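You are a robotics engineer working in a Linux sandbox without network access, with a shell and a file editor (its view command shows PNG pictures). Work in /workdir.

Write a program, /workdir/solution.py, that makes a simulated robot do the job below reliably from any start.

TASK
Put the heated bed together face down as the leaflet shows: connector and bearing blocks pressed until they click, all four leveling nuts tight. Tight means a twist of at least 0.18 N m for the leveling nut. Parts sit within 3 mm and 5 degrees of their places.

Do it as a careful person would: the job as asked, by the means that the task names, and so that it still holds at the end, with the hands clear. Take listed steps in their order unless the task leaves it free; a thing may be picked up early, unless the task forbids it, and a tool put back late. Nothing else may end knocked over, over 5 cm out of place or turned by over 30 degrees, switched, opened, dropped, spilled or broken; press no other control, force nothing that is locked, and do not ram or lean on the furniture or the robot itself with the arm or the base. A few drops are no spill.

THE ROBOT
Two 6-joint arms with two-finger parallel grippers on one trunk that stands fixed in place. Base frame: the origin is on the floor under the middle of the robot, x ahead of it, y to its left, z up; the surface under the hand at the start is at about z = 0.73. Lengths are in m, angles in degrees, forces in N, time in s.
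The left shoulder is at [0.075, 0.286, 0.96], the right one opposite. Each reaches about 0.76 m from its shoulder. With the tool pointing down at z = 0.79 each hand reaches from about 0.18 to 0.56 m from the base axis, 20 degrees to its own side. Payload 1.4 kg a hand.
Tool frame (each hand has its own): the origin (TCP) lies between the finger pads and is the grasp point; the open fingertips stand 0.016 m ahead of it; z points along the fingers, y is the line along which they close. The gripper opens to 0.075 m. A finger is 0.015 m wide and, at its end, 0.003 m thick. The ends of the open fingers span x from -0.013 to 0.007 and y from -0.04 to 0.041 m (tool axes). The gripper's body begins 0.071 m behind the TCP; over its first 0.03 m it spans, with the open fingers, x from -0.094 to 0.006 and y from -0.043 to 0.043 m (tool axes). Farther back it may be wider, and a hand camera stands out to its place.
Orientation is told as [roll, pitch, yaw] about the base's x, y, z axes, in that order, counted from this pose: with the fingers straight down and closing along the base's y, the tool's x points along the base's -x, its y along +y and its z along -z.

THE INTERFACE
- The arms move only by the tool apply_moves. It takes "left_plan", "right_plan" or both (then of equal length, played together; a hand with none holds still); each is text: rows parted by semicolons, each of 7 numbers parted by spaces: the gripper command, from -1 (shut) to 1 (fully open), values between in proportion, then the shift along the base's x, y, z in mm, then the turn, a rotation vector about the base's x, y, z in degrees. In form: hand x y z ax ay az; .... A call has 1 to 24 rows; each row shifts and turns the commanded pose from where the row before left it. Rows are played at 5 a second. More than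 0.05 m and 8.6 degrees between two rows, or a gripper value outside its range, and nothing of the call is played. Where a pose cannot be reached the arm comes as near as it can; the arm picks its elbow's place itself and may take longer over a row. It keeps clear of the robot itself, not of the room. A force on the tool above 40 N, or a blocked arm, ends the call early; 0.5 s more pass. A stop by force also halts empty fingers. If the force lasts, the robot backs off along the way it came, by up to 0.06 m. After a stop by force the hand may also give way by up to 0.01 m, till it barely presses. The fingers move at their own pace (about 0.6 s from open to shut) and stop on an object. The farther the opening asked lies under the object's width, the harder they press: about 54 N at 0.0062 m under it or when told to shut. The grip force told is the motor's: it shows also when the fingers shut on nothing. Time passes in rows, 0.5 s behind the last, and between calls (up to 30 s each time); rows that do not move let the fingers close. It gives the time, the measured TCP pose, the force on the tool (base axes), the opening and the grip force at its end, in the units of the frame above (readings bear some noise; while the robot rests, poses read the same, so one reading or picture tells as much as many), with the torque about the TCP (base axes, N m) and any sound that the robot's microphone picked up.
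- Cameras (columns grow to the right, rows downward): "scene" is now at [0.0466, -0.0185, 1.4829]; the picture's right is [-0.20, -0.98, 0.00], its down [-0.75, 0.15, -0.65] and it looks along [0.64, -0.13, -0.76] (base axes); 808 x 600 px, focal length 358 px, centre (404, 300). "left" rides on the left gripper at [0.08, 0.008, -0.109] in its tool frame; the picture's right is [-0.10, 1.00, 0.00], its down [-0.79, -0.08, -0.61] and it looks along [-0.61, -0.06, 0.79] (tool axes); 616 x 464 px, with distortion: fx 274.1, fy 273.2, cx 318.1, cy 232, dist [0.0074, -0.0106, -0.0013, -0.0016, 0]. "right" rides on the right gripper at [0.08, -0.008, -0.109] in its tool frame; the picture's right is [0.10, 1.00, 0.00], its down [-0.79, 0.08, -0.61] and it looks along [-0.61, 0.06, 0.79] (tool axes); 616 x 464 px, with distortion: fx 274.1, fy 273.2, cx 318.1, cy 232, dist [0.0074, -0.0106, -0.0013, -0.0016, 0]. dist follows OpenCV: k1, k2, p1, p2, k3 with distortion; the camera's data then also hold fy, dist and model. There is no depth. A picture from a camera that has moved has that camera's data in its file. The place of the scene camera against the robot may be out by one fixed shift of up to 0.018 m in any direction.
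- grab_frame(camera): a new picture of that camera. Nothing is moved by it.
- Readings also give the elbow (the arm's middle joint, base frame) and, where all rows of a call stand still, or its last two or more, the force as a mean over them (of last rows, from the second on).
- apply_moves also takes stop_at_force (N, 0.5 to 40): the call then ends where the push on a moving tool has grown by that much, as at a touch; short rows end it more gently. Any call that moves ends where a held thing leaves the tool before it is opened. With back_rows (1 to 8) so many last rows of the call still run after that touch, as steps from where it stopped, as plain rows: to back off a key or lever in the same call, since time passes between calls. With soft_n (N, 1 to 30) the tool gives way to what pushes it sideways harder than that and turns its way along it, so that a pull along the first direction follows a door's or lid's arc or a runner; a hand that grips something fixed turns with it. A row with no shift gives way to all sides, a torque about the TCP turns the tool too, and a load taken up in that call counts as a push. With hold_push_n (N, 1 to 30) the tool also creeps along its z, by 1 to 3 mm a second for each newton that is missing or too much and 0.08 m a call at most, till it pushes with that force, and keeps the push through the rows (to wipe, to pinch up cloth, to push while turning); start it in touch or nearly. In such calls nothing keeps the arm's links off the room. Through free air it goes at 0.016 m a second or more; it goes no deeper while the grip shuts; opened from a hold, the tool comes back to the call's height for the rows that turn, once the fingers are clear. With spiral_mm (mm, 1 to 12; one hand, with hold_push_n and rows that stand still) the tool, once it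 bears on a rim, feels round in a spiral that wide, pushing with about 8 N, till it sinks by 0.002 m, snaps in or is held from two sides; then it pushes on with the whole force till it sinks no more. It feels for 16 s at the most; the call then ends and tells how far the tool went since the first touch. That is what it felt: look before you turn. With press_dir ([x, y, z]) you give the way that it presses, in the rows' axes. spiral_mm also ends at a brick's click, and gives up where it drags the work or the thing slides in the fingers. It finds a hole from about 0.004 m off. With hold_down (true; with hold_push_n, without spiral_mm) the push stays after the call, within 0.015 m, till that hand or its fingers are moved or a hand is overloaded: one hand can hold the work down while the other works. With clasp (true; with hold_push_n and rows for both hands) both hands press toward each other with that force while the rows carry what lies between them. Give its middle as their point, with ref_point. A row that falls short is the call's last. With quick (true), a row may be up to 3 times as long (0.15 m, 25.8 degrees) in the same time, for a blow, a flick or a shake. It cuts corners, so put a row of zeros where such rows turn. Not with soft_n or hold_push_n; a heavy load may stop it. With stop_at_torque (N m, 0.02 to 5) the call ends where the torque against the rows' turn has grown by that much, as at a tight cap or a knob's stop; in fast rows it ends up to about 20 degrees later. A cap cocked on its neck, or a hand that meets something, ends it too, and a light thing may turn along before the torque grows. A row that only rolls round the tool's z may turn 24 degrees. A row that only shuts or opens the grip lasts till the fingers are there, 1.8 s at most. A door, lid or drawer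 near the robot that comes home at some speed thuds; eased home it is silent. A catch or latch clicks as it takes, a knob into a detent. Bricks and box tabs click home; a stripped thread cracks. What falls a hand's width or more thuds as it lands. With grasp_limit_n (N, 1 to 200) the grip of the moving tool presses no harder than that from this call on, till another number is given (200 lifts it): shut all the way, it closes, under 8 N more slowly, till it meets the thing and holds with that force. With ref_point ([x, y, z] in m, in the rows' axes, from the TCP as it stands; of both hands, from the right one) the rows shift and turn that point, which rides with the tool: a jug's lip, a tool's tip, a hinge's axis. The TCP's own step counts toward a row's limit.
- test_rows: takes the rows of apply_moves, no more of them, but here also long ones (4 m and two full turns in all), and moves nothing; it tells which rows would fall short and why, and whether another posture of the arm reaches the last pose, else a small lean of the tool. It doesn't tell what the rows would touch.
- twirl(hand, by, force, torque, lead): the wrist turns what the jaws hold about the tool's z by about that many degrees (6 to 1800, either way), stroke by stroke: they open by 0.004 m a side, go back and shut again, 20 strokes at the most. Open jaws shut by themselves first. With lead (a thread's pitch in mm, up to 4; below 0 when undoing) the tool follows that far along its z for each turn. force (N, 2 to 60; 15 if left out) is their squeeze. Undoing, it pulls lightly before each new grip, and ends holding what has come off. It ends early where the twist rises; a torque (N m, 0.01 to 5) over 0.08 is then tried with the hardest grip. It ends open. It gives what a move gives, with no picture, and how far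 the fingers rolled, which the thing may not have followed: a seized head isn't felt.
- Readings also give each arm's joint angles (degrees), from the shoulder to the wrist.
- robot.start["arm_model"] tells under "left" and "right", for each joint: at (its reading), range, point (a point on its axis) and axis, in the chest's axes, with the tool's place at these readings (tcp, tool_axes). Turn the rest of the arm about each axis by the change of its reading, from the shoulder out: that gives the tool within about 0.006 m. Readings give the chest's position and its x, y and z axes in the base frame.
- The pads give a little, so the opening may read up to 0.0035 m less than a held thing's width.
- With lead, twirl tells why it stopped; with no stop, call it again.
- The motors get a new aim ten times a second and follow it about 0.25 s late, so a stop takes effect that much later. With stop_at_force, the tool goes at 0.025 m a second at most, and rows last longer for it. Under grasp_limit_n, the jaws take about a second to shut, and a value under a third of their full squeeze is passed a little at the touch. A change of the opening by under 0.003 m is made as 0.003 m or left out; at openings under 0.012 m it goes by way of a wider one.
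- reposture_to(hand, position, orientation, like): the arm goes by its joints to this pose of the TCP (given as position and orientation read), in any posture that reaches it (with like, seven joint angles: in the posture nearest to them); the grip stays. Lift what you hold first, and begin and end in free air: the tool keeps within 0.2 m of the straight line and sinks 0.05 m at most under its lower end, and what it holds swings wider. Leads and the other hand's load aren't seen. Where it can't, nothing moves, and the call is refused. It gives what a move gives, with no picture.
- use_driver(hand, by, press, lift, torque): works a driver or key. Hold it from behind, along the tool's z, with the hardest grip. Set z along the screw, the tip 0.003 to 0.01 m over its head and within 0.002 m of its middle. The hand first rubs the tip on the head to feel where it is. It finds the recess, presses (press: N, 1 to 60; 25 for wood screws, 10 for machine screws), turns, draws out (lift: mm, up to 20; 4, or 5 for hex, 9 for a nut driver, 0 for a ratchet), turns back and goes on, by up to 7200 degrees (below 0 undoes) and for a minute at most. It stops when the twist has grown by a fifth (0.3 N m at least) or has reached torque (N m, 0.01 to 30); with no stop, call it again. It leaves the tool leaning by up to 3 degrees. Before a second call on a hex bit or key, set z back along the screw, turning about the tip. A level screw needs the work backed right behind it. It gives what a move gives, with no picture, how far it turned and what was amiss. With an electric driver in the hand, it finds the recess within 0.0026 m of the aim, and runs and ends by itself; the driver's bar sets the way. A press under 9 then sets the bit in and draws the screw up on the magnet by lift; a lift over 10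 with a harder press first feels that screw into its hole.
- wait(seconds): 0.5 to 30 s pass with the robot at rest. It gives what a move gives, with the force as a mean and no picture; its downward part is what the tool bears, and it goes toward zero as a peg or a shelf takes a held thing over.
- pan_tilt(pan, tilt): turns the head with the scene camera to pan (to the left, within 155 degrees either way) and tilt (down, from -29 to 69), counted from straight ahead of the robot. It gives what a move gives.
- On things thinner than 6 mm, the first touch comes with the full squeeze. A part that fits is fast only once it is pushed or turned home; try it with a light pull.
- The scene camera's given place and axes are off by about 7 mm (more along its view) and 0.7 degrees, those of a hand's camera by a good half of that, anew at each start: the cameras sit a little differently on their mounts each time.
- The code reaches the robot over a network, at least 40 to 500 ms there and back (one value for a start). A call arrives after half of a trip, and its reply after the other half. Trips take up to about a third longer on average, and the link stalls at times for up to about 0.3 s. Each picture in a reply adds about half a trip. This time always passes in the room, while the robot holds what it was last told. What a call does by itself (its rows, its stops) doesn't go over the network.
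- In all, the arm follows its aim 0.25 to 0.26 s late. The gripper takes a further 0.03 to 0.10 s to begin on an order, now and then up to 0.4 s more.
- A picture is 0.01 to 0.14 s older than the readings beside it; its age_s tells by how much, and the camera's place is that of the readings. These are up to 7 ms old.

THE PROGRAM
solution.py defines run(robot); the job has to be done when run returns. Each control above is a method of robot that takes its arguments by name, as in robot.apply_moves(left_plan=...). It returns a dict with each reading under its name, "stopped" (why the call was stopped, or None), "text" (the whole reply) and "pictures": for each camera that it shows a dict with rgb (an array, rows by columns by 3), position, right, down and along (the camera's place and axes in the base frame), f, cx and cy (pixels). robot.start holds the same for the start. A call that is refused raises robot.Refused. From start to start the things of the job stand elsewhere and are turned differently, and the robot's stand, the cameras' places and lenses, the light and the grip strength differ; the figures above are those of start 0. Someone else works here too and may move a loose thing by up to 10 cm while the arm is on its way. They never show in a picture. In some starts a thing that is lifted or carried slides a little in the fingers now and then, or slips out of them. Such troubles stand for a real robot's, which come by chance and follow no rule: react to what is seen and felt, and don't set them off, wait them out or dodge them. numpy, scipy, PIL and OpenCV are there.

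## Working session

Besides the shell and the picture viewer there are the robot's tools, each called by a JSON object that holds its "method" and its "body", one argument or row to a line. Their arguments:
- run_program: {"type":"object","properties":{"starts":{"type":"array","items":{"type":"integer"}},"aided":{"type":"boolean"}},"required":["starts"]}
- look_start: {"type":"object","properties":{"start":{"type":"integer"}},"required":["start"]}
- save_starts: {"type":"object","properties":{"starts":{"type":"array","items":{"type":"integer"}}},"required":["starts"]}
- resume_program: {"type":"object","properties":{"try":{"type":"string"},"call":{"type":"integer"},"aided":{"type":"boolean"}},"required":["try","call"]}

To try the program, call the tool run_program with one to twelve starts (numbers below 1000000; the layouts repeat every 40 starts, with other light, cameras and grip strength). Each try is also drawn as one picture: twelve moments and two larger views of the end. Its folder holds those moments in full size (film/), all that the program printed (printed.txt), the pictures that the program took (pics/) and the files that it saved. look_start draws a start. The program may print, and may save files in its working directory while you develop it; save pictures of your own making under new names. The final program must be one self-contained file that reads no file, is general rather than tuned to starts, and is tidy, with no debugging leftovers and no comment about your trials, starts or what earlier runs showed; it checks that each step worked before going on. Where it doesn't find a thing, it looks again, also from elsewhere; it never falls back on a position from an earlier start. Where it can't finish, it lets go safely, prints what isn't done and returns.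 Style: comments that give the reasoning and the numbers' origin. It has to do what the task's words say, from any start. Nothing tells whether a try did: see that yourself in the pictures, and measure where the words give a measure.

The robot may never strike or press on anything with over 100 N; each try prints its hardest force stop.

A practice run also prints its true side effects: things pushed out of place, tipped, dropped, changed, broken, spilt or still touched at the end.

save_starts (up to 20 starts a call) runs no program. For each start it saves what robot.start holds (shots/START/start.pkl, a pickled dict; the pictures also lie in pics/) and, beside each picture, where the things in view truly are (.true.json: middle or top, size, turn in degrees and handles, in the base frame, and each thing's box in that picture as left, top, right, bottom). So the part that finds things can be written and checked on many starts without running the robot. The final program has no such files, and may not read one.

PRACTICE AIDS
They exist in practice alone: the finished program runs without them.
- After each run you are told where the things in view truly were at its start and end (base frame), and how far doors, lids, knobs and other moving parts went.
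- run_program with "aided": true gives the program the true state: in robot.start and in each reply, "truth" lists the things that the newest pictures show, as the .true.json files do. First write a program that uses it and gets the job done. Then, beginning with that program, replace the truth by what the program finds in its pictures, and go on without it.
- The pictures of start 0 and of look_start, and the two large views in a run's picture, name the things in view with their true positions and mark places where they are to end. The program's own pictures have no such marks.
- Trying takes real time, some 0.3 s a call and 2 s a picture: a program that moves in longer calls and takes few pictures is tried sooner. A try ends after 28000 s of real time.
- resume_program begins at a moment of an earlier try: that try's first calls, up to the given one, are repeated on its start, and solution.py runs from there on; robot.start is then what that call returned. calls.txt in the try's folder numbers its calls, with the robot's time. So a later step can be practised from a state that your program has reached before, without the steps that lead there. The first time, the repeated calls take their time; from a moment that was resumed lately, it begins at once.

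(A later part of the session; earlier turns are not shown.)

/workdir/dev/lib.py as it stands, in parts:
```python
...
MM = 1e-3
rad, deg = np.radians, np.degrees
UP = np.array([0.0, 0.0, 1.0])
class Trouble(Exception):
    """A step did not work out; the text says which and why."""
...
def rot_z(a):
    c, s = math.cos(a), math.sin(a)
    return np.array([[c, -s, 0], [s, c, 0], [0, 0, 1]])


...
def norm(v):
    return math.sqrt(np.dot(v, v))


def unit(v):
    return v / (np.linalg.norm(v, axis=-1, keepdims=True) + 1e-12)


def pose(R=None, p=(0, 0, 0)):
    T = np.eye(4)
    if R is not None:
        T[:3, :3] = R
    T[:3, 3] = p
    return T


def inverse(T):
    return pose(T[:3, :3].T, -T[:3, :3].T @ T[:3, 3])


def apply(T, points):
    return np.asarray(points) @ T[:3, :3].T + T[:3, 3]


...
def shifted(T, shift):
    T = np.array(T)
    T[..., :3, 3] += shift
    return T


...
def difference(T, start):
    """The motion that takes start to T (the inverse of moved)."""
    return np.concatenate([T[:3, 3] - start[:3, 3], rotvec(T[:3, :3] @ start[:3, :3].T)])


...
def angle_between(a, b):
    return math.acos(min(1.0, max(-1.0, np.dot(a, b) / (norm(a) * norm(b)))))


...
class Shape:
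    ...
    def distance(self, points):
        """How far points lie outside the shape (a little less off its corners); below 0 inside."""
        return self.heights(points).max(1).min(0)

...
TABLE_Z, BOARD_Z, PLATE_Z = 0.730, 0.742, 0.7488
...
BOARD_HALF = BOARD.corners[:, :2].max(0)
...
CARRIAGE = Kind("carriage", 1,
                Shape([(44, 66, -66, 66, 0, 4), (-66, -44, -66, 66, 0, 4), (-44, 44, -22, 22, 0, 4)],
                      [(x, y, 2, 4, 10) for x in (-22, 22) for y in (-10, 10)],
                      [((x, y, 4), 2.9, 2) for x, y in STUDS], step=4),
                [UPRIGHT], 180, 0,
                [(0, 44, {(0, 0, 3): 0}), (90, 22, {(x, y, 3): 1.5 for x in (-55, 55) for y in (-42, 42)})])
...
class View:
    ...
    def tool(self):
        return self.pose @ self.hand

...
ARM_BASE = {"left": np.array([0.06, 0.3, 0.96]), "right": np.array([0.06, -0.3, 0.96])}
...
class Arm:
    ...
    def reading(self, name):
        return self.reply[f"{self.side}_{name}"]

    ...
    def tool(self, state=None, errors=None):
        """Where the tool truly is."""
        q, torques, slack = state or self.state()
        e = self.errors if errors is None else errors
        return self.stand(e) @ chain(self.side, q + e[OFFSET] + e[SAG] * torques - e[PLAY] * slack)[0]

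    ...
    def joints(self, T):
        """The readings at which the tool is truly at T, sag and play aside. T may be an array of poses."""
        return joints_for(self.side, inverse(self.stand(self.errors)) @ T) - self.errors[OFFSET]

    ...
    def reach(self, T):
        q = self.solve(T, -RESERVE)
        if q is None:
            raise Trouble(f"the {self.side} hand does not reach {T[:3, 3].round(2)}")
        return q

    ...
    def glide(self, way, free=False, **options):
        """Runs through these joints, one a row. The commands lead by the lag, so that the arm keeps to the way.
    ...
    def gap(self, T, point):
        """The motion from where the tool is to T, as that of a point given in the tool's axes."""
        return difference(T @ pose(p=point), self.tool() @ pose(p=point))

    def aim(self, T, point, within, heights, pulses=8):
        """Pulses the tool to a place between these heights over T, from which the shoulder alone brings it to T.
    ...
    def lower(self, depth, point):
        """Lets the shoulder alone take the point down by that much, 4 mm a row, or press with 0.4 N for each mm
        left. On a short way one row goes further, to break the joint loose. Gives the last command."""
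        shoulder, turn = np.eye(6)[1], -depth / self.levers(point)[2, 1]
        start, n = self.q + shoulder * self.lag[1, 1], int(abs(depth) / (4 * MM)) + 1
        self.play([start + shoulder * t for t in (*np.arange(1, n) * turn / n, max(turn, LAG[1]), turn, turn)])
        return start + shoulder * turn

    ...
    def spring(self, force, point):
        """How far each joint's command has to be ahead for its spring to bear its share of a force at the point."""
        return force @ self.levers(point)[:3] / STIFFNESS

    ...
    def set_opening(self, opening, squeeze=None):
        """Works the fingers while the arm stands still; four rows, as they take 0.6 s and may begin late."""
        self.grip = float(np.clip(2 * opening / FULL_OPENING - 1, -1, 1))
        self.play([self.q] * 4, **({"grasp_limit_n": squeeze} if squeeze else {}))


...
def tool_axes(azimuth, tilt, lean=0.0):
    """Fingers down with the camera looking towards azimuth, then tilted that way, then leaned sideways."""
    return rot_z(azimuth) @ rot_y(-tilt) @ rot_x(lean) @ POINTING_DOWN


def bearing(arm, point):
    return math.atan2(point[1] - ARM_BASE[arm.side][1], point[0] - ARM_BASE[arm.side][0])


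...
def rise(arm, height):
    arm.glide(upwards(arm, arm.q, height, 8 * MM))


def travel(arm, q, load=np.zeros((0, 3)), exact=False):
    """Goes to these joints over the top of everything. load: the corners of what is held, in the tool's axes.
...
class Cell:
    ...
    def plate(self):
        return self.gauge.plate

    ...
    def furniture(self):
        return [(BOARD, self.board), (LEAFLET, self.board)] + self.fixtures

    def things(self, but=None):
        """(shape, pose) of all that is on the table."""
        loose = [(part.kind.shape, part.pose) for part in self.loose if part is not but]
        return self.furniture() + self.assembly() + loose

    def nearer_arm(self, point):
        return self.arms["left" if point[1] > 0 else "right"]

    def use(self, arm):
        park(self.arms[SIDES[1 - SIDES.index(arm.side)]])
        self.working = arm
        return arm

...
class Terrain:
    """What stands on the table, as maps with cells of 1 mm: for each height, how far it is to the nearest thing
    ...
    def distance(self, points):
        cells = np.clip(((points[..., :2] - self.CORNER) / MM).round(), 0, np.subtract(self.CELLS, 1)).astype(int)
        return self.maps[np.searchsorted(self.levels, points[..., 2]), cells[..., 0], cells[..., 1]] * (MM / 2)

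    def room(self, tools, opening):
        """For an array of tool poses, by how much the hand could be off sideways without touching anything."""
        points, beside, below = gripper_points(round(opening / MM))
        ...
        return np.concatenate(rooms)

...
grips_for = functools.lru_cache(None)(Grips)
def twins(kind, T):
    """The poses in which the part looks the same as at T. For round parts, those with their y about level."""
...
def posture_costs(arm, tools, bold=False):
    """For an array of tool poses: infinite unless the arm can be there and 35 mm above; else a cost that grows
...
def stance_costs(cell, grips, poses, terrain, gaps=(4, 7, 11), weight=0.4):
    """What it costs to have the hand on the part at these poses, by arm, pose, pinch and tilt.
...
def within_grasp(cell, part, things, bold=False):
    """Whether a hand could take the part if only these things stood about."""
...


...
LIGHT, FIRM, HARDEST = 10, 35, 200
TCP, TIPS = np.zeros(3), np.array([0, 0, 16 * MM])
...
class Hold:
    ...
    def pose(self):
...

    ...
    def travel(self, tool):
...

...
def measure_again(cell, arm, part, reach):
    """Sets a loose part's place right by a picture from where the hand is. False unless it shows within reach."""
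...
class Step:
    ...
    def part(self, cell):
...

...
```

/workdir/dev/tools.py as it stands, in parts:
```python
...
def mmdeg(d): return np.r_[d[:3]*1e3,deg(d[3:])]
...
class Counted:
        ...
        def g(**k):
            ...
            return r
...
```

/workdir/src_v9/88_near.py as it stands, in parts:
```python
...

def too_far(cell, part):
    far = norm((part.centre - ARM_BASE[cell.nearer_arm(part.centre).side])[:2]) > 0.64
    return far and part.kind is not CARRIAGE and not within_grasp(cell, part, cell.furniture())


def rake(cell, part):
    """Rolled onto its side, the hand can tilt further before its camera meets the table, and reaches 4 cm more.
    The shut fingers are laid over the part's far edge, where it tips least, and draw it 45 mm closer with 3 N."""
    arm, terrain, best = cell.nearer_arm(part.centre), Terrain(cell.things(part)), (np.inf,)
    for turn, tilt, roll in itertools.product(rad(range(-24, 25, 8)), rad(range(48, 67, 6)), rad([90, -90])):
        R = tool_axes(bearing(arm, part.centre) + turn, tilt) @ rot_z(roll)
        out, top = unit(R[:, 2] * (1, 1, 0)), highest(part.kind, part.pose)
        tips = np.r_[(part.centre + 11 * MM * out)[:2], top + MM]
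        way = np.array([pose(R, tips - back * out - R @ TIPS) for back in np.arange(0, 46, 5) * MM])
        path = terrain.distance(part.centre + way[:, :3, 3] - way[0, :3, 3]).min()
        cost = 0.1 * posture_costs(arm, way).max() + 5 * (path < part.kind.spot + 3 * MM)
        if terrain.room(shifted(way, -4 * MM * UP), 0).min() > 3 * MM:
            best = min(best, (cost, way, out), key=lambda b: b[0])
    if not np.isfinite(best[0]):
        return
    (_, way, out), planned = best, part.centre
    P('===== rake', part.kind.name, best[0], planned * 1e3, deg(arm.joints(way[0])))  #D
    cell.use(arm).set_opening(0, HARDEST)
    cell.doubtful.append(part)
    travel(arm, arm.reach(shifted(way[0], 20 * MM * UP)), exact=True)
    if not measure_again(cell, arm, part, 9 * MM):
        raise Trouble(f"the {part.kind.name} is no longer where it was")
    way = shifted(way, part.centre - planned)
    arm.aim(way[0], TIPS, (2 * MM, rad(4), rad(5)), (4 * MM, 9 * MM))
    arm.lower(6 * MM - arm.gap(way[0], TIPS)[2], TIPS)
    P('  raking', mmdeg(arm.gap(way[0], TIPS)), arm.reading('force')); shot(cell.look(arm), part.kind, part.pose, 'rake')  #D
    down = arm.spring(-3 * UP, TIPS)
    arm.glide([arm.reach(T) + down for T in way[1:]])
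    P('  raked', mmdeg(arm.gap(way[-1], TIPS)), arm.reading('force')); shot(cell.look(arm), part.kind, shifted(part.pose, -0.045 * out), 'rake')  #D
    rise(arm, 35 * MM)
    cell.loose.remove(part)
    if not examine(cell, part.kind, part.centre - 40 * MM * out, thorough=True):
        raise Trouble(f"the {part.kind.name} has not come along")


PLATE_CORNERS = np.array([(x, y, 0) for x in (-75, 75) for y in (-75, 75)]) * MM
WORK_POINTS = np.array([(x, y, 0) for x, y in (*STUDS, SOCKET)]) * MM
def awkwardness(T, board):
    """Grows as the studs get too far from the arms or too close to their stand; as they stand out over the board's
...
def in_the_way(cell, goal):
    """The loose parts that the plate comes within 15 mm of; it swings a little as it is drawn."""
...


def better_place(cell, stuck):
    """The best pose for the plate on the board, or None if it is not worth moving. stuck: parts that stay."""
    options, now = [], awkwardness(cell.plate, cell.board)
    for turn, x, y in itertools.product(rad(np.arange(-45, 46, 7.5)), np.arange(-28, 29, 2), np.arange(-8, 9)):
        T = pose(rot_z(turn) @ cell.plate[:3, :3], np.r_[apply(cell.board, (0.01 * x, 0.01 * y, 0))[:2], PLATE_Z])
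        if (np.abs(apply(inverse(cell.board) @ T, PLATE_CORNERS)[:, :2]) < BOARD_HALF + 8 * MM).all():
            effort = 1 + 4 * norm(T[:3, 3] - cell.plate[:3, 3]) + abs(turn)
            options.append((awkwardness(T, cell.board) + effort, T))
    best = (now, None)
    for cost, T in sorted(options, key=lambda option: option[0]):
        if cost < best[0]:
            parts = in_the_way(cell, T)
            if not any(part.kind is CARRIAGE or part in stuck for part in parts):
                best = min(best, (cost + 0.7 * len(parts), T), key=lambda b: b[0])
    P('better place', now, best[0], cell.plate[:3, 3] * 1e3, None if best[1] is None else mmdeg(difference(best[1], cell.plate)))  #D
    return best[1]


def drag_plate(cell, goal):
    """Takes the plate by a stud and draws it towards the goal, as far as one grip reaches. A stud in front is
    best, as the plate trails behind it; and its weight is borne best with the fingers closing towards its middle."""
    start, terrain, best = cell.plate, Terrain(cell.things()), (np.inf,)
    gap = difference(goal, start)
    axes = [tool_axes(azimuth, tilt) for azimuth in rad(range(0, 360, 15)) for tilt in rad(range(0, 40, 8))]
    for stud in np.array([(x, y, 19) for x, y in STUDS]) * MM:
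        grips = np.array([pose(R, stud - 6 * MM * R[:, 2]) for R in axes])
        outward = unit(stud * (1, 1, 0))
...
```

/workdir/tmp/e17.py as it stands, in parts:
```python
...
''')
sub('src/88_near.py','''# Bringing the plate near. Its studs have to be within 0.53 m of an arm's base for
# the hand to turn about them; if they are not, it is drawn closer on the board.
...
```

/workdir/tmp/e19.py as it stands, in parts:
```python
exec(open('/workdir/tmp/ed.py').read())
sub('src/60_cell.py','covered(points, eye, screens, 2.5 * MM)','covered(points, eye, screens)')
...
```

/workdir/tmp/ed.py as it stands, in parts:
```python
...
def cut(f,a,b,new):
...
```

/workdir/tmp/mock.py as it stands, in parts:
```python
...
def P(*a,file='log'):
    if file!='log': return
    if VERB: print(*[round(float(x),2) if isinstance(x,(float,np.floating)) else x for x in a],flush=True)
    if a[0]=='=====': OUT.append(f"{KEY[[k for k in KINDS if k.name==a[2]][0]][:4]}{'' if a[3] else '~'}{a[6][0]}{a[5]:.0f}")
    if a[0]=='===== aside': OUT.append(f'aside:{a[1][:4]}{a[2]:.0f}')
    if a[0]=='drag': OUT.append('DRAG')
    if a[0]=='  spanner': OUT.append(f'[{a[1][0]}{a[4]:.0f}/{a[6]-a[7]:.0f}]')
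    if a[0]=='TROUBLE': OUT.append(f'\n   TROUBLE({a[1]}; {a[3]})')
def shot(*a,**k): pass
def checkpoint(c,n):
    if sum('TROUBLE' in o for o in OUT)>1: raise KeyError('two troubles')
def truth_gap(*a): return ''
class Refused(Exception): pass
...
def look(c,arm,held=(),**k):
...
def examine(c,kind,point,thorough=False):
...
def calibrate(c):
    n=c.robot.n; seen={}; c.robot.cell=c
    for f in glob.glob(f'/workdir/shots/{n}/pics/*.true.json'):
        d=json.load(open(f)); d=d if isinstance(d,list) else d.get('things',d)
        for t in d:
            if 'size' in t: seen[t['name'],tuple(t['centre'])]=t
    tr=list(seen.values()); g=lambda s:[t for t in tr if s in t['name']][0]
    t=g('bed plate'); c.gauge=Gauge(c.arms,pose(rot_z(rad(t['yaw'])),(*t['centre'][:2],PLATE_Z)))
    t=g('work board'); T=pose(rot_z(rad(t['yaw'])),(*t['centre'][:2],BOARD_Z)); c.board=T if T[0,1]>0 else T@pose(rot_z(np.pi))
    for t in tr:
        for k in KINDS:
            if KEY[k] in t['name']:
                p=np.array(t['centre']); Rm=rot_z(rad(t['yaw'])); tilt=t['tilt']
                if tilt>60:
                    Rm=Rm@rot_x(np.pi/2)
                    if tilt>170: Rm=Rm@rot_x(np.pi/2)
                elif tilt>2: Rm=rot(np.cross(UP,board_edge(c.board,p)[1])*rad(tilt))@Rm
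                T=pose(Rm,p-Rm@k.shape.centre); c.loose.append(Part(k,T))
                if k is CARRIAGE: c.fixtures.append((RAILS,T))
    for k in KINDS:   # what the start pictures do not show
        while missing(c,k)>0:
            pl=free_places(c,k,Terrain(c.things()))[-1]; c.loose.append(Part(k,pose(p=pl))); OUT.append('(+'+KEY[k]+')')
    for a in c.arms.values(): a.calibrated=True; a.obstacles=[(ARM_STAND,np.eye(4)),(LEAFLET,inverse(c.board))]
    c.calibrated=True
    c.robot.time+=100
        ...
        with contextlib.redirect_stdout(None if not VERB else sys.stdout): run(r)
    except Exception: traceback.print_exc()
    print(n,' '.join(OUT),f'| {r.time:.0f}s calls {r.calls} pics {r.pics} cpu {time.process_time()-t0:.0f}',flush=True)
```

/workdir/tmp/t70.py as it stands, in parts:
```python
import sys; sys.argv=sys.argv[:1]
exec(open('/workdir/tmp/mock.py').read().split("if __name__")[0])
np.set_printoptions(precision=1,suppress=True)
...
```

View /workdir/tmp/m.jpg

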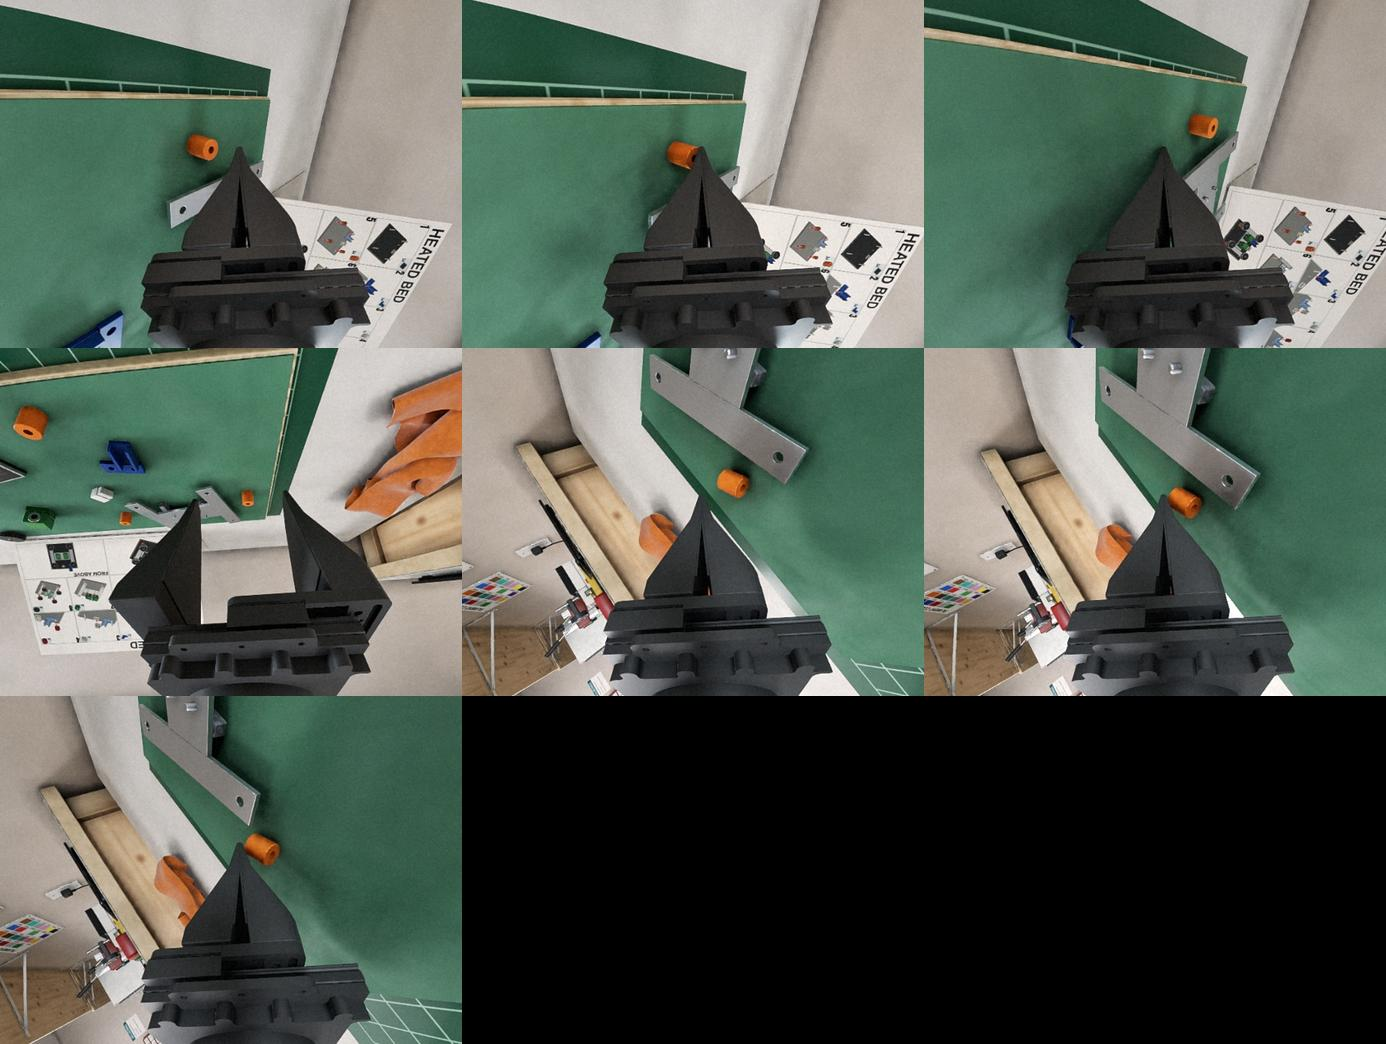

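```bash
cd /workdir; cat tmp/ed.py; cat > tmp/e1.py <<'EOF'
exec(open('/workdir/tmp/ed.py').read())
f='88_near.py'
cut(f,'def too_far(cell, part):','PLATE_CORNERS =','''def too_far(cell, part):
    """Up to 0.68 m a slight grip is still surer than raking."""
    far = norm((part.centre - ARM_BASE[cell.nearer_arm(part.centre).side])[:2])
    return far > 0.64 and part.kind is not CARRIAGE and not within_grasp(cell, part, cell.furniture(), far < 0.68)


def rake(cell, part):
    """Rolled onto its side, the hand can tilt further before its camera meets the table, and reaches 4 cm more.
    The shut fingers are laid over the part's far edge and draw it 45 mm closer, pressing with 3 N. On its flat top
    they would only slide, so they go as far beyond the edge, and as steeply, as the arm allows."""
    arm, terrain, best = cell.nearer_arm(part.centre), Terrain(cell.things(part)), (np.inf,)
    corners = apply(part.pose, part.kind.shape.corners) - part.centre
    turns, tilts = rad(range(-24, 25, 8)), rad(range(48, 67, 3))
    for turn, tilt, roll, beyond in itertools.product(turns, tilts, rad([90, -90]), np.array([4, 9, 14]) * MM):
        R = tool_axes(bearing(arm, part.centre) + turn, tilt) @ rot_z(roll)
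        out = unit(R[:, 2] * (1, 1, 0))
        tips = part.centre + ((corners @ out).max() + beyond) * out + corners[:, 2].max() * UP
        way = np.array([pose(R, tips - back * out - R @ TIPS) for back in np.arange(0, 46, 5) * MM])
        path = terrain.distance(part.centre + way[:, :3, 3] - way[0, :3, 3]).min()
        cost = 0.1 * posture_costs(arm, way).max() + 5 * (path < part.kind.spot + 3 * MM) + 4 * tilt - 150 * beyond
        if terrain.room(shifted(way, -4 * MM * UP), 0).min() > 3 * MM:
            best = min(best, (cost, way, out), key=lambda b: b[0])
    if not np.isfinite(best[0]):
        return
    (_, way, out), planned = best, part.centre
    P('===== rake', part.kind.name, best[0], planned * 1e3, deg(arm.joints(way[0])), deg(angle_between(way[0][:3, 2], -UP)), (apply(way[0], TIPS) - planned) @ out * 1e3)  #D
    cell.use(arm).set_opening(0, HARDEST)
    cell.doubtful.append(part)
    travel(arm, arm.reach(shifted(way[0], 20 * MM * UP)), exact=True)
    if not measure_again(cell, arm, part, 9 * MM):
        raise Trouble(f"the {part.kind.name} is no longer where it was")
    way = shifted(way, part.centre - planned)
    arm.aim(way[0], TIPS, (2 * MM, rad(4), rad(5)), (4 * MM, 9 * MM))
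    arm.lower(6 * MM - arm.gap(way[0], TIPS)[2], TIPS)
    P('  raking', mmdeg(arm.gap(way[0], TIPS)), arm.reading('force')); shot(cell.look(arm), part.kind, part.pose, 'rake')  #D
    down = arm.spring(-3 * UP, TIPS)
    arm.glide([arm.reach(T) + down for T in way[1:]])
    P('  raked', mmdeg(arm.gap(way[-1], TIPS)), arm.reading('force')); shot(cell.look(arm), part.kind, shifted(part.pose, -0.045 * out), 'rake')  #D
    rise(arm, 35 * MM)
    cell.loose.remove(part)
    if not any(examine(cell, part.kind, part.centre - back * out, thorough=True) for back in (35 * MM, 0)):
        raise Trouble(f"the {part.kind.name} is not to be seen after raking it")


''')
cut(f,'def better_place(cell, stuck):','def drag_plate(','''def carriage_grips(cell):
    """For each arm the tool's poses, in the plate's axes, with which it could both take the carriage and put it on."""
    grips, seats = grips_for(CARRIAGE, False), twins(CARRIAGE, pose(p=18 * MM * UP))
    starts = [T for part in cell.loose if part.kind is CARRIAGE for T in twins(CARRIAGE, part.pose)]
    if not starts:
        return {}
    takes = np.isfinite(stance_costs(cell, grips, starts, Terrain(cell.furniture())).min(1) + grips.cost)
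    return {arm: np.vstack([seat @ grips.tool[way] for seat in seats]) for arm, way in zip(cell.arms.values(), takes)}


def better_place(cell, stuck):
    """The best pose for the plate on the board, or None if it is not worth moving. stuck: parts that stay."""
    grips = carriage_grips(cell)

    def strain(T):
        """The carriage is too flat to be set down on the way and change hands, so one arm has to reach both places."""
        least = min([posture_costs(arm, T @ tools).min(initial=40) for arm, tools in grips.items()] + [40])
        return max(least - 5, 0)

    options, now = [], awkwardness(cell.plate, cell.board) + strain(cell.plate)
    for turn, x, y in itertools.product(rad(np.arange(-45, 46, 7.5)), np.arange(-28, 29, 2), np.arange(-8, 9)):
        T = pose(rot_z(turn) @ cell.plate[:3, :3], np.r_[apply(cell.board, (0.01 * x, 0.01 * y, 0))[:2], PLATE_Z])
        if (np.abs(apply(inverse(cell.board) @ T, PLATE_CORNERS)[:, :2]) < BOARD_HALF + 8 * MM).all():
            effort = 1 + 4 * norm(T[:3, 3] - cell.plate[:3, 3]) + abs(turn)
            options.append((awkwardness(T, cell.board) + effort, T))
    best = (now, None)
    for cost, T in sorted(options, key=lambda option: option[0]):
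        if cost < best[0]:
            parts = in_the_way(cell, T)
            if not any(part.kind is CARRIAGE or part in stuck for part in parts):
                best = min(best, (cost + strain(T) + 0.7 * len(parts), T), key=lambda b: b[0])
    P('better place', now, best[0], cell.plate[:3, 3] * 1e3, None if best[1] is None else mmdeg(difference(best[1], cell.plate)), [posture_costs(arm, (cell.plate if best[1] is None else best[1]) @ tools).min(initial=40) for arm, tools in grips.items()])  #D
    return best[1]


''')
EOF
python3 tmp/e1.py
python3 - <<'EOF'
s=open('/workdir/tmp/mock.py').read()
s=s.replace("t=g('work board'); T=","t=g('work board') if n!=15 else {'yaw':-90,'centre':(.59,0,.74)}; T=")
s=s.replace("    if a[0]=='drag': OUT.append('DRAG')","    if a[0]=='drag': OUT.append('DRAG')\n    if a[0]=='better place' and a[4] is None: OUT.append(f'<{a[1]:.1f} at {a[3][:2].round()} carr {np.round(a[5],1)}>')\n    if a[0]=='===== rake': OUT.append(f'(tilt {a[5]:.0f} past {a[6]:.0f})')")
s=s.replace("    if sum('TROUBLE' in o for o in OUT)>1: raise KeyError('two troubles')","    if sum('TROUBLE' in o for o in OUT)>1: raise KeyError('two troubles')\n    if int(n)>=int(os.environ.get('UNTIL',99)): raise StopIteration")
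s=s.replace("    except Exception: traceback.print_exc()","    except StopIteration: pass\n    except Exception: traceback.print_exc()")
open('/workdir/tmp/mock.py','w').write(s)
EOF
export OMP_NUM_THREADS=1; (UNTIL=0 timeout 550 python3 -u tmp/mock.py $(seq 0 19) > tmp/mk_a.txt 2>&1 &) ; UNTIL=0 timeout 550 python3 -u tmp/mock.py $(seq 20 39) > tmp/mk_b.txt 2>&1; sleep 20; cat tmp/mk_a.txt tmp/mk_b.txt | cut -c1-220
```

```text
def sub(f,a,b,n=1):
    f='/workdir/'+f; s=open(f).read(); assert s.count(a)>=1,(f,a); assert n==0 or s.count(a)==n,(f,a,s.count(a)); open(f,'w').write(s.replace(a,b))
def cut(f,a,b,new):
    f='/workdir/'+f; s=open(f).read(); assert s.count(a)==1,(f,a,s.count(a)); i=s.index(a); j=s.index(b,i+1) if b else len(s); open(f,'w').write(s[:i]+new+s[j:])
Traceback (most recent call last):
  File "/workdir/tmp/mock.py", line 134, in <module>
    with contextlib.redirect_stdout(None if not VERB else sys.stdout): run(r)
                                                                       ~~~^^^
  File "<string>", line 2888, in run
  File "<string>", line 2869, in assemble
  File "<string>", line 2746, in make_room
  File "<string>", line 2634, in better_place
  File "/workdir/tmp/mock.py", line 12, in P
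    if a[0]=='better place' and a[4] is None: OUT.append(f'<{a[1]:.1f} at {a[3][:2].round()} carr {np.round(a[5],1)}>')
                                                                                                            ~^^^
IndexError: tuple index out of range
0 aside:leve3 DRAG | 313s calls 94 pics 35 cpu 10
Traceback (most recent call last):
  File "/workdir/tmp/mock.py", line 134, in <module>
    with contextlib.redirect_stdout(None if not VERB else sys.stdout): run(r)
                                                                       ~~~^^^
  File "<string>", line 2888, in run
  File "<string>", line 2869, in assemble
  File "<string>", line 2746, in make_room
  File "<string>", line 2634, in better_place
  File "/workdir/tmp/mock.py", line 12, in P
    if a[0]=='better place' and a[4] is None: OUT.append(f'<{a[1]:.1f} at {a[3][:2].round()} carr {np.round(a[5],1)}>')
                                                                                                            ~^^^
IndexError: tuple index out of range
1 DRAG | 274s calls 71 pics 29 cpu 4
Traceback (most recent call last):
  File "/workdir/tmp/mock.py", line 134, in <module>
    with contextlib.redirect_stdout(None if not VERB else sys.stdout): run(r)
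                                                                       ~~~^^^
  File "<string>", line 2888, in run
  File "<string>", line 2869, in assemble
  File "<string>", line 2746, in make_room
  File "<string>", line 2634, in better_place
  File "/workdir/tmp/mock.py", line 12, in P
    if a[0]=='better place' and a[4] is None: OUT.append(f'<{a[1]:.1f} at {a[3][:2].round()} carr {np.round(a[5],1)}>')
                                                                                                            ~^^^
IndexError: tuple index out of range
2 aside:bear2 DRAG | 310s calls 94 pics 35 cpu 9
Traceback (most recent call last):
  File "/workdir/tmp/mock.py", line 134, in <module>
    with contextlib.redirect_stdout(None if not VERB else sys.stdout): run(r)
                                                                       ~~~^^^
  File "<string>", line 2888, in run
  File "<string>", line 2869, in assemble
  File "<string>", line 2746, in make_room
  File "<string>", line 2634, in better_place
  File "/workdir/tmp/mock.py", line 12, in P
    if a[0]=='better place' and a[4] is None: OUT.append(f'<{a[1]:.1f} at {a[3][:2].round()} carr {np.round(a[5],1)}>')
                                                                                                            ~^^^
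IndexError: tuple index out of range
3 aside:stra4 DRAG | 330s calls 103 pics 35 cpu 10
Traceback (most recent call last):
  File "/workdir/tmp/mock.py", line 134, in <module>
    with contextlib.redirect_stdout(None if not VERB else sys.stdout): run(r)
                                                                       ~~~^^^
  File "<string>", line 2888, in run
  File "<string>", line 2869, in assemble
  File "<string>", line 2746, in make_room
  File "<string>", line 2634, in better_place
  File "/workdir/tmp/mock.py", line 12, in P
    if a[0]=='better place' and a[4] is None: OUT.append(f'<{a[1]:.1f} at {a[3][:2].round()} carr {np.round(a[5],1)}>')
                                                                                                            ~^^^
IndexError: tuple index out of range
4 aside:leve3 DRAG | 319s calls 94 pics 35 cpu 9
Traceback (most recent call last):
  File "/workdir/tmp/mock.py", line 134, in <module>
    with contextlib.redirect_stdout(None if not VERB else sys.stdout): run(r)
                                                                       ~~~^^^
  File "<string>", line 2888, in run
  File "<string>", line 2869, in assemble
  File "<string>", line 2746, in make_room
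  File "<string>", line 2634, in better_place
  File "/workdir/tmp/mock.py", line 12, in P
    if a[0]=='better place' and a[4] is None: OUT.append(f'<{a[1]:.1f} at {a[3][:2].round()} carr {np.round(a[5],1)}>')
                                                                                                            ~^^^
IndexError: tuple index out of range
5 aside:tall10 DRAG | 340s calls 101 pics 35 cpu 11
Traceback (most recent call last):
  File "/workdir/tmp/mock.py", line 134, in <module>
    with contextlib.redirect_stdout(None if not VERB else sys.stdout): run(r)
                                                                       ~~~^^^
  File "<string>", line 2888, in run
  File "<string>", line 2869, in assemble
  File "<string>", line 2746, in make_room
  File "<string>", line 2634, in better_place
  File "/workdir/tmp/mock.py", line 12, in P
    if a[0]=='better place' and a[4] is None: OUT.append(f'<{a[1]:.1f} at {a[3][:2].round()} carr {np.round(a[5],1)}>')
                                                                                                            ~^^^
IndexError: tuple index out of range
6 aside:tall2 aside:leve3 DRAG | 370s calls 118 pics 41 cpu 15
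Traceback (most recent call last):
  File "/workdir/tmp/mock.py", line 134, in <module>
    with contextlib.redirect_stdout(None if not VERB else sys.stdout): run(r)
                                                                       ~~~^^^
  File "<string>", line 2888, in run
  File "<string>", line 2869, in assemble
  File "<string>", line 2746, in make_room
  File "<string>", line 2634, in better_place
  File "/workdir/tmp/mock.py", line 12, in P
    if a[0]=='better place' and a[4] is None: OUT.append(f'<{a[1]:.1f} at {a[3][:2].round()} carr {np.round(a[5],1)}>')
                                                                                                            ~^^^
IndexError: tuple index out of range
7 aside:bear2 DRAG | 322s calls 94 pics 35 cpu 10
Traceback (most recent call last):
  File "/workdir/tmp/mock.py", line 134, in <module>
    with contextlib.redirect_stdout(None if not VERB else sys.stdout): run(r)
                                                                       ~~~^^^
  File "<string>", line 2888, in run
  File "<string>", line 2869, in assemble
  File "<string>", line 2746, in make_room
  File "<string>", line 2634, in better_place
  File "/workdir/tmp/mock.py", line 12, in P
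    if a[0]=='better place' and a[4] is None: OUT.append(f'<{a[1]:.1f} at {a[3][:2].round()} carr {np.round(a[5],1)}>')
                                                                                                            ~^^^
IndexError: tuple index out of range
8 DRAG | 266s calls 70 pics 29 cpu 4
Traceback (most recent call last):
  File "/workdir/tmp/mock.py", line 134, in <module>
    with contextlib.redirect_stdout(None if not VERB else sys.stdout): run(r)
                                                                       ~~~^^^
  File "<string>", line 2888, in run
  File "<string>", line 2869, in assemble
  File "<string>", line 2746, in make_room
  File "<string>", line 2634, in better_place
  File "/workdir/tmp/mock.py", line 12, in P
    if a[0]=='better place' and a[4] is None: OUT.append(f'<{a[1]:.1f} at {a[3][:2].round()} carr {np.round(a[5],1)}>')
                                                                                                            ~^^^
IndexError: tuple index out of range
9 (+nut) aside:bear2 aside:leve3 aside:leve3 aside:leve3 DRAG | 470s calls 165 pics 53 cpu 23
Traceback (most recent call last):
  File "/workdir/tmp/mock.py", line 134, in <module>
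    with contextlib.redirect_stdout(None if not VERB else sys.stdout): run(r)
                                                                       ~~~^^^
  File "<string>", line 2888, in run
  File "<string>", line 2869, in assemble
  File "<string>", line 2746, in make_room
  File "<string>", line 2634, in better_place
  File "/workdir/tmp/mock.py", line 12, in P
    if a[0]=='better place' and a[4] is None: OUT.append(f'<{a[1]:.1f} at {a[3][:2].round()} carr {np.round(a[5],1)}>')
                                                                                                            ~^^^
IndexError: tuple index out of range
10 aside:bear2 DRAG | 309s calls 93 pics 35 cpu 9
Traceback (most recent call last):
  File "/workdir/tmp/mock.py", line 134, in <module>
    with contextlib.redirect_stdout(None if not VERB else sys.stdout): run(r)
                                                                       ~~~^^^
  File "<string>", line 2888, in run
  File "<string>", line 2869, in assemble
  File "<string>", line 2746, in make_room
  File "<string>", line 2634, in better_place
  File "/workdir/tmp/mock.py", line 12, in P
    if a[0]=='better place' and a[4] is None: OUT.append(f'<{a[1]:.1f} at {a[3][:2].round()} carr {np.round(a[5],1)}>')
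                                                                                                            ~^^^
IndexError: tuple index out of range
11 aside:leve3 DRAG | 323s calls 93 pics 35 cpu 9
Traceback (most recent call last):
  File "/workdir/tmp/mock.py", line 134, in <module>
    with contextlib.redirect_stdout(None if not VERB else sys.stdout): run(r)
                                                                       ~~~^^^
  File "<string>", line 2888, in run
  File "<string>", line 2869, in assemble
  File "<string>", line 2746, in make_room
  File "<string>", line 2634, in better_place
  File "/workdir/tmp/mock.py", line 12, in P
    if a[0]=='better place' and a[4] is None: OUT.append(f'<{a[1]:.1f} at {a[3][:2].round()} carr {np.round(a[5],1)}>')
                                                                                                            ~^^^
IndexError: tuple index out of range
12 aside:leve3 aside:leve3 DRAG | 368s calls 118 pics 41 cpu 15
Traceback (most recent call last):
  File "/workdir/tmp/mock.py", line 134, in <module>
    with contextlib.redirect_stdout(None if not VERB else sys.stdout): run(r)
                                                                       ~~~^^^
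  File "<string>", line 2888, in run
  File "<string>", line 2869, in assemble
  File "<string>", line 2746, in make_room
  File "<string>", line 2634, in better_place
  File "/workdir/tmp/mock.py", line 12, in P
    if a[0]=='better place' and a[4] is None: OUT.append(f'<{a[1]:.1f} at {a[3][:2].round()} carr {np.round(a[5],1)}>')
                                                                                                            ~^^^
IndexError: tuple index out of range
13 (+block) aside:leve3 DRAG | 306s calls 92 pics 35 cpu 9
Traceback (most recent call last):
  File "/workdir/tmp/mock.py", line 134, in <module>
    with contextlib.redirect_stdout(None if not VERB else sys.stdout): run(r)
                                                                       ~~~^^^
  File "<string>", line 2888, in run
  File "<string>", line 2869, in assemble
  File "<string>", line 2746, in make_room
  File "<string>", line 2634, in better_place
  File "/workdir/tmp/mock.py", line 12, in P
    if a[0]=='better place' and a[4] is None: OUT.append(f'<{a[1]:.1f} at {a[3][:2].round()} carr {np.round(a[5],1)}>')
                                                                                                            ~^^^
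IndexError: tuple index out of range
14 aside:stra3 aside:leve3 DRAG | 380s calls 122 pics 41 cpu 16
Traceback (most recent call last):
  File "/workdir/tmp/mock.py", line 134, in <module>
    with contextlib.redirect_stdout(None if not VERB else sys.stdout): run(r)
                                                                       ~~~^^^
  File "<string>", line 2888, in run
  File "<string>", line 2869, in assemble
  File "<string>", line 2746, in make_room
  File "<string>", line 2634, in better_place
  File "/workdir/tmp/mock.py", line 12, in P
    if a[0]=='better place' and a[4] is None: OUT.append(f'<{a[1]:.1f} at {a[3][:2].round()} carr {np.round(a[5],1)}>')
                                                                                                            ~^^^
IndexError: tuple index out of range
15 aside:bear2 aside:leve3 DRAG | 372s calls 119 pics 41 cpu 14
Traceback (most recent call last):
  File "/workdir/tmp/mock.py", line 134, in <module>
    with contextlib.redirect_stdout(None if not VERB else sys.stdout): run(r)
                                                                       ~~~^^^
  File "<string>", line 2888, in run
  File "<string>", line 2869, in assemble
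  File "<string>", line 2746, in make_room
  File "<string>", line 2634, in better_place
  File "/workdir/tmp/mock.py", line 12, in P
    if a[0]=='better place' and a[4] is None: OUT.append(f'<{a[1]:.1f} at {a[3][:2].round()} carr {np.round(a[5],1)}>')
                                                                                                            ~^^^
IndexError: tuple index out of range
16 aside:leve3 DRAG | 329s calls 95 pics 35 cpu 9
Traceback (most recent call last):
  File "/workdir/tmp/mock.py", line 134, in <module>
    with contextlib.redirect_stdout(None if not VERB else sys.stdout): run(r)
                                                                       ~~~^^^
  File "<string>", line 2888, in run
  File "<string>", line 2869, in assemble
  File "<string>", line 2746, in make_room
  File "<string>", line 2634, in better_place
  File "/workdir/tmp/mock.py", line 12, in P
    if a[0]=='better place' and a[4] is None: OUT.append(f'<{a[1]:.1f} at {a[3][:2].round()} carr {np.round(a[5],1)}>')
                                                                                                            ~^^^
IndexError: tuple index out of range
17 aside:conn3 aside:leve3 DRAG | 372s calls 118 pics 41 cpu 18
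Traceback (most recent call last):
  File "/workdir/tmp/mock.py", line 134, in <module>
    with contextlib.redirect_stdout(None if not VERB else sys.stdout): run(r)
                                                                       ~~~^^^
  File "<string>", line 2888, in run
  File "<string>", line 2869, in assemble
< truncated lines 245-292 >
...G | 262s calls 69 pics 29 cpu 4
Traceback (most recent call last):
  File "/workdir/tmp/mock.py", line 134, in <module>
    with contextlib.redirect_stdout(None if not VERB else sys.stdout): run(r)
                                                                       ~~~^^^
  File "<string>", line 2888, in run
  File "<string>", line 2869, in assemble
  File "<string>", line 2746, in make_room
  File "<string>", line 2634, in better_place
  File "/workdir/tmp/mock.py", line 12, in P
    if a[0]=='better place' and a[4] is None: OUT.append(f'<{a[1]:.1f} at {a[3][:2].round()} carr {np.round(a[5],1)}>')
                                                                                                            ~^^^
IndexError: tuple index out of range
22 aside:bear2 DRAG | 328s calls 95 pics 35 cpu 9
Traceback (most recent call last):
  File "/workdir/tmp/mock.py", line 134, in <module>
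    with contextlib.redirect_stdout(None if not VERB else sys.stdout): run(r)
                                                                       ~~~^^^
  File "<string>", line 2888, in run
  File "<string>", line 2869, in assemble
  File "<string>", line 2746, in make_room
  File "<string>", line 2634, in better_place
  File "/workdir/tmp/mock.py", line 12, in P
    if a[0]=='better place' and a[4] is None: OUT.append(f'<{a[1]:.1f} at {a[3][:2].round()} carr {np.round(a[5],1)}>')
                                                                                                            ~^^^
IndexError: tuple index out of range
23 aside:bear2 aside:leve3 DRAG | 362s calls 116 pics 41 cpu 14
Traceback (most recent call last):
  File "/workdir/tmp/mock.py", line 134, in <module>
    with contextlib.redirect_stdout(None if not VERB else sys.stdout): run(r)
                                                                       ~~~^^^
  File "<string>", line 2888, in run
  File "<string>", line 2867, in assemble
  File "/workdir/tmp/mock.py", line 88, in rake
    import types; c.robot.width=0; c.robot.last=types.SimpleNamespace(part=Part(p.kind,shifted(p.pose,.045*unit((ARM_BASE[c.nearer_arm(p.centre).side]-p.centre)*(1,1,0))))); OUT.append('RAKE'); return _rake(c,p)
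                                                                                                                                                                                                         ~~~~~^^^^^
  File "<string>", line 2573, in rake
  File "/workdir/tmp/mock.py", line 13, in P
    if a[0]=='===== rake': OUT.append(f'(tilt {a[5]:.0f} past {a[6]:.0f})')
                                               ~^^^
IndexError: tuple index out of range
24 RAKE | 223s calls 55 pics 26 cpu 1
Traceback (most recent call last):
  File "/workdir/tmp/mock.py", line 134, in <module>
    with contextlib.redirect_stdout(None if not VERB else sys.stdout): run(r)
                                                                       ~~~^^^
  File "<string>", line 2888, in run
  File "<string>", line 2869, in assemble
  File "<string>", line 2746, in make_room
  File "<string>", line 2634, in better_place
  File "/workdir/tmp/mock.py", line 12, in P
    if a[0]=='better place' and a[4] is None: OUT.append(f'<{a[1]:.1f} at {a[3][:2].round()} carr {np.round(a[5],1)}>')
                                                                                                            ~^^^
IndexError: tuple index out of range
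25 aside:tall2 aside:leve3 aside:leve9 
   LIMIT([-21.  80.  18.  41.  -3.  -3.] ['set_down', 'travel', 'travel', 'glide']) DRAG | 444s calls 148 pics 47 cpu 21
Traceback (most recent call last):
  File "/workdir/tmp/mock.py", line 134, in <module>
    with contextlib.redirect_stdout(None if not VERB else sys.stdout): run(r)
                                                                       ~~~^^^
  File "<string>", line 2888, in run
  File "<string>", line 2869, in assemble
  File "<string>", line 2746, in make_room
  File "<string>", line 2634, in better_place
  File "/workdir/tmp/mock.py", line 12, in P
    if a[0]=='better place' and a[4] is None: OUT.append(f'<{a[1]:.1f} at {a[3][:2].round()} carr {np.round(a[5],1)}>')
                                                                                                            ~^^^
IndexError: tuple index out of range
26 aside:bear2 aside:leve3 aside:leve3 aside:leve3 DRAG | 467s calls 166 pics 53 cpu 26
Traceback (most recent call last):
  File "/workdir/tmp/mock.py", line 134, in <module>
    with contextlib.redirect_stdout(None if not VERB else sys.stdout): run(r)
                                                                       ~~~^^^
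  File "<string>", line 2888, in run
  File "<string>", line 2869, in assemble
  File "<string>", line 2746, in make_room
  File "<string>", line 2634, in better_place
  File "/workdir/tmp/mock.py", line 12, in P
    if a[0]=='better place' and a[4] is None: OUT.append(f'<{a[1]:.1f} at {a[3][:2].round()} carr {np.round(a[5],1)}>')
                                                                                                            ~^^^
IndexError: tuple index out of range
27 DRAG | 269s calls 70 pics 29 cpu 4
Traceback (most recent call last):
  File "/workdir/tmp/mock.py", line 134, in <module>
    with contextlib.redirect_stdout(None if not VERB else sys.stdout): run(r)
                                                                       ~~~^^^
  File "<string>", line 2888, in run
  File "<string>", line 2869, in assemble
  File "<string>", line 2746, in make_room
  File "<string>", line 2634, in better_place
  File "/workdir/tmp/mock.py", line 12, in P
    if a[0]=='better place' and a[4] is None: OUT.append(f'<{a[1]:.1f} at {a[3][:2].round()} carr {np.round(a[5],1)}>')
                                                                                                            ~^^^
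IndexError: tuple index out of range
28 aside:shor10 
   HIT(-4 row 18/22 at [206.7 267.2 774.3] ['take', 'take', 'hover_over']) 
   HIT(-2 row 0/20 at [206.5 268.  785.6] ['set_down', 'set_down', 'travel']) DRAG | 324s calls 99 pics 35 cpu 9
Traceback (most recent call last):
  File "/workdir/tmp/mock.py", line 134, in <module>
    with contextlib.redirect_stdout(None if not VERB else sys.stdout): run(r)
                                                                       ~~~^^^
  File "<string>", line 2888, in run
  File "<string>", line 2869, in assemble
  File "<string>", line 2746, in make_room
  File "<string>", line 2634, in better_place
  File "/workdir/tmp/mock.py", line 12, in P
    if a[0]=='better place' and a[4] is None: OUT.append(f'<{a[1]:.1f} at {a[3][:2].round()} carr {np.round(a[5],1)}>')
                                                                                                            ~^^^
IndexError: tuple index out of range
29 aside:bear2 DRAG | 326s calls 98 pics 35 cpu 8
Traceback (most recent call last):
  File "/workdir/tmp/mock.py", line 134, in <module>
    with contextlib.redirect_stdout(None if not VERB else sys.stdout): run(r)
                                                                       ~~~^^^
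  File "<string>", line 2888, in run
  File "<string>", line 2869, in assemble
  File "<string>", line 2746, in make_room
  File "<string>", line 2634, in better_place
  File "/workdir/tmp/mock.py", line 12, in P
    if a[0]=='better place' and a[4] is None: OUT.append(f'<{a[1]:.1f} at {a[3][:2].round()} carr {np.round(a[5],1)}>')
                                                                                                            ~^^^
IndexError: tuple index out of range
30 aside:bear2 DRAG | 323s calls 95 pics 35 cpu 9
Traceback (most recent call last):
  File "/workdir/tmp/mock.py", line 134, in <module>
    with contextlib.redirect_stdout(None if not VERB else sys.stdout): run(r)
                                                                       ~~~^^^
  File "<string>", line 2888, in run
  File "<string>", line 2869, in assemble
  File "<string>", line 2746, in make_room
  File "<string>", line 2634, in better_place
  File "/workdir/tmp/mock.py", line 12, in P
    if a[0]=='better place' and a[4] is None: OUT.append(f'<{a[1]:.1f} at {a[3][:2].round()} carr {np.round(a[5],1)}>')
                                                                                                            ~^^^
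IndexError: tuple index out of range
31 aside:stra3 DRAG | 326s calls 99 pics 35 cpu 10
Traceback (most recent call last):
  File "/workdir/tmp/mock.py", line 134, in <module>
    with contextlib.redirect_stdout(None if not VERB else sys.stdout): run(r)
                                                                       ~~~^^^
  File "<string>", line 2888, in run
  File "<string>", line 2869, in assemble
  File "<string>", line 2746, in make_room
  File "<string>", line 2634, in better_place
  File "/workdir/tmp/mock.py", line 12, in P
    if a[0]=='better place' and a[4] is None: OUT.append(f'<{a[1]:.1f} at {a[3][:2].round()} carr {np.round(a[5],1)}>')
                                                                                                            ~^^^
IndexError: tuple index out of range
32 aside:bear2 aside:leve3 aside:leve3 aside:leve3 DRAG | 478s calls 167 pics 53 cpu 25
Traceback (most recent call last):
  File "/workdir/tmp/mock.py", line 134, in <module>
    with contextlib.redirect_stdout(None if not VERB else sys.stdout): run(r)
                                                                       ~~~^^^
  File "<string>", line 2888, in run
  File "<string>", line 2869, in assemble
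  File "<string>", line 2746, in make_room
  File "<string>", line 2634, in better_place
  File "/workdir/tmp/mock.py", line 12, in P
    if a[0]=='better place' and a[4] is None: OUT.append(f'<{a[1]:.1f} at {a[3][:2].round()} carr {np.round(a[5],1)}>')
                                                                                                            ~^^^
IndexError: tuple index out of range
33 aside:tall2 DRAG | 312s calls 92 pics 35 cpu 9
Traceback (most recent call last):
  File "/workdir/tmp/mock.py", line 134, in <module>
    with contextlib.redirect_stdout(None if not VERB else sys.stdout): run(r)
                                                                       ~~~^^^
  File "<string>", line 2888, in run
  File "<string>", line 2869, in assemble
  File "<string>", line 2746, in make_room
  File "<string>", line 2634, in better_place
  File "/workdir/tmp/mock.py", line 12, in P
    if a[0]=='better place' and a[4] is None: OUT.append(f'<{a[1]:.1f} at {a[3][:2].round()} carr {np.round(a[5],1)}>')
                                                                                                            ~^^^
IndexError: tuple index out of range
34 aside:bear2 DRAG | 308s calls 91 pics 35 cpu 9
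Traceback (most recent call last):
  File "/workdir/tmp/mock.py", line 134, in <module>
    with contextlib.redirect_stdout(None if not VERB else sys.stdout): run(r)
                                                                       ~~~^^^
  File "<string>", line 2888, in run
  File "<string>", line 2869, in assemble
  File "<string>", line 2746, in make_room
  File "<string>", line 2634, in better_place
  File "/workdir/tmp/mock.py", line 12, in P
    if a[0]=='better place' and a[4] is None: OUT.append(f'<{a[1]:.1f} at {a[3][:2].round()} carr {np.round(a[5],1)}>')
                                                                                                            ~^^^
IndexError: tuple index out of range
35 aside:stra3 DRAG | 317s calls 95 pics 35 cpu 10
Traceback (most recent call last):
  File "/workdir/tmp/mock.py", line 134, in <module>
    with contextlib.redirect_stdout(None if not VERB else sys.stdout): run(r)
                                                                       ~~~^^^
  File "<string>", line 2888, in run
  File "<string>", line 2869, in assemble
  File "<string>", line 2746, in make_room
  File "<string>", line 2634, in better_place
  File "/workdir/tmp/mock.py", line 12, in P
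    if a[0]=='better place' and a[4] is None: OUT.append(f'<{a[1]:.1f} at {a[3][:2].round()} carr {np.round(a[5],1)}>')
                                                                                                            ~^^^
IndexError: tuple index out of range
36 (+block) aside:bear2 aside:leve3 DRAG | 364s calls 116 pics 41 cpu 16
Traceback (most recent call last):
  File "/workdir/tmp/mock.py", line 134, in <module>
    with contextlib.redirect_stdout(None if not VERB else sys.stdout): run(r)
                                                                       ~~~^^^
  File "<string>", line 2888, in run
  File "<string>", line 2869, in assemble
  File "<string>", line 2746, in make_room
  File "<string>", line 2634, in better_place
  File "/workdir/tmp/mock.py", line 12, in P
    if a[0]=='better place' and a[4] is None: OUT.append(f'<{a[1]:.1f} at {a[3][:2].round()} carr {np.round(a[5],1)}>')
                                                                                                            ~^^^
IndexError: tuple index out of range
37 aside:leve3 DRAG | 328s calls 96 pics 35 cpu 10
Traceback (most recent call last):
  File "/workdir/tmp/mock.py", line 134, in <module>
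    with contextlib.redirect_stdout(None if not VERB else sys.stdout): run(r)
                                                                       ~~~^^^
  File "<string>", line 2888, in run
  File "<string>", line 2869, in assemble
  File "<string>", line 2746, in make_room
  File "<string>", line 2634, in better_place
  File "/workdir/tmp/mock.py", line 12, in P
    if a[0]=='better place' and a[4] is None: OUT.append(f'<{a[1]:.1f} at {a[3][:2].round()} carr {np.round(a[5],1)}>')
                                                                                                            ~^^^
IndexError: tuple index out of range
38 aside:leve3 DRAG | 317s calls 92 pics 35 cpu 10
Traceback (most recent call last):
  File "/workdir/tmp/mock.py", line 134, in <module>
    with contextlib.redirect_stdout(None if not VERB else sys.stdout): run(r)
                                                                       ~~~^^^
  File "<string>", line 2888, in run
  File "<string>", line 2869, in assemble
  File "<string>", line 2746, in make_room
  File "<string>", line 2634, in better_place
  File "/workdir/tmp/mock.py", line 12, in P
    if a[0]=='better place' and a[4] is None: OUT.append(f'<{a[1]:.1f} at {a[3][:2].round()} carr {np.round(a[5],1)}>')
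                                                                                                            ~^^^
IndexError: tuple index out of range
39 aside:bear2 DRAG | 308s calls 91 pics 35 cpu 10Traceback (most recent call last):
  File "/workdir/tmp/e1.py", line 3, in <module>
    cut(f,'def too_far(cell, part):','PLATE_CORNERS =','''def too_far(cell, part):
    ~~~^^^^^^^^^^^^^^^^^^^^^^^^^^^^^^^^^^^^^^^^^^^^^^^^^^^^^^^^^^^^^^^^^^^^^^^^^^^
        """Up to 0.68 m a slight grip is still surer than raking."""
        ^^^^^^^^^^^^^^^^^^^^^^^^^^^^^^^^^^^^^^^^^^^^^^^^^^^^^^^^^^^^
    ...<41 lines>...
    
    
    ''')
    ^^^^
  File "<string>", line 4, in cut
FileNotFoundError: [Errno 2] No such file or directory: '/workdir/88_near.py'
```

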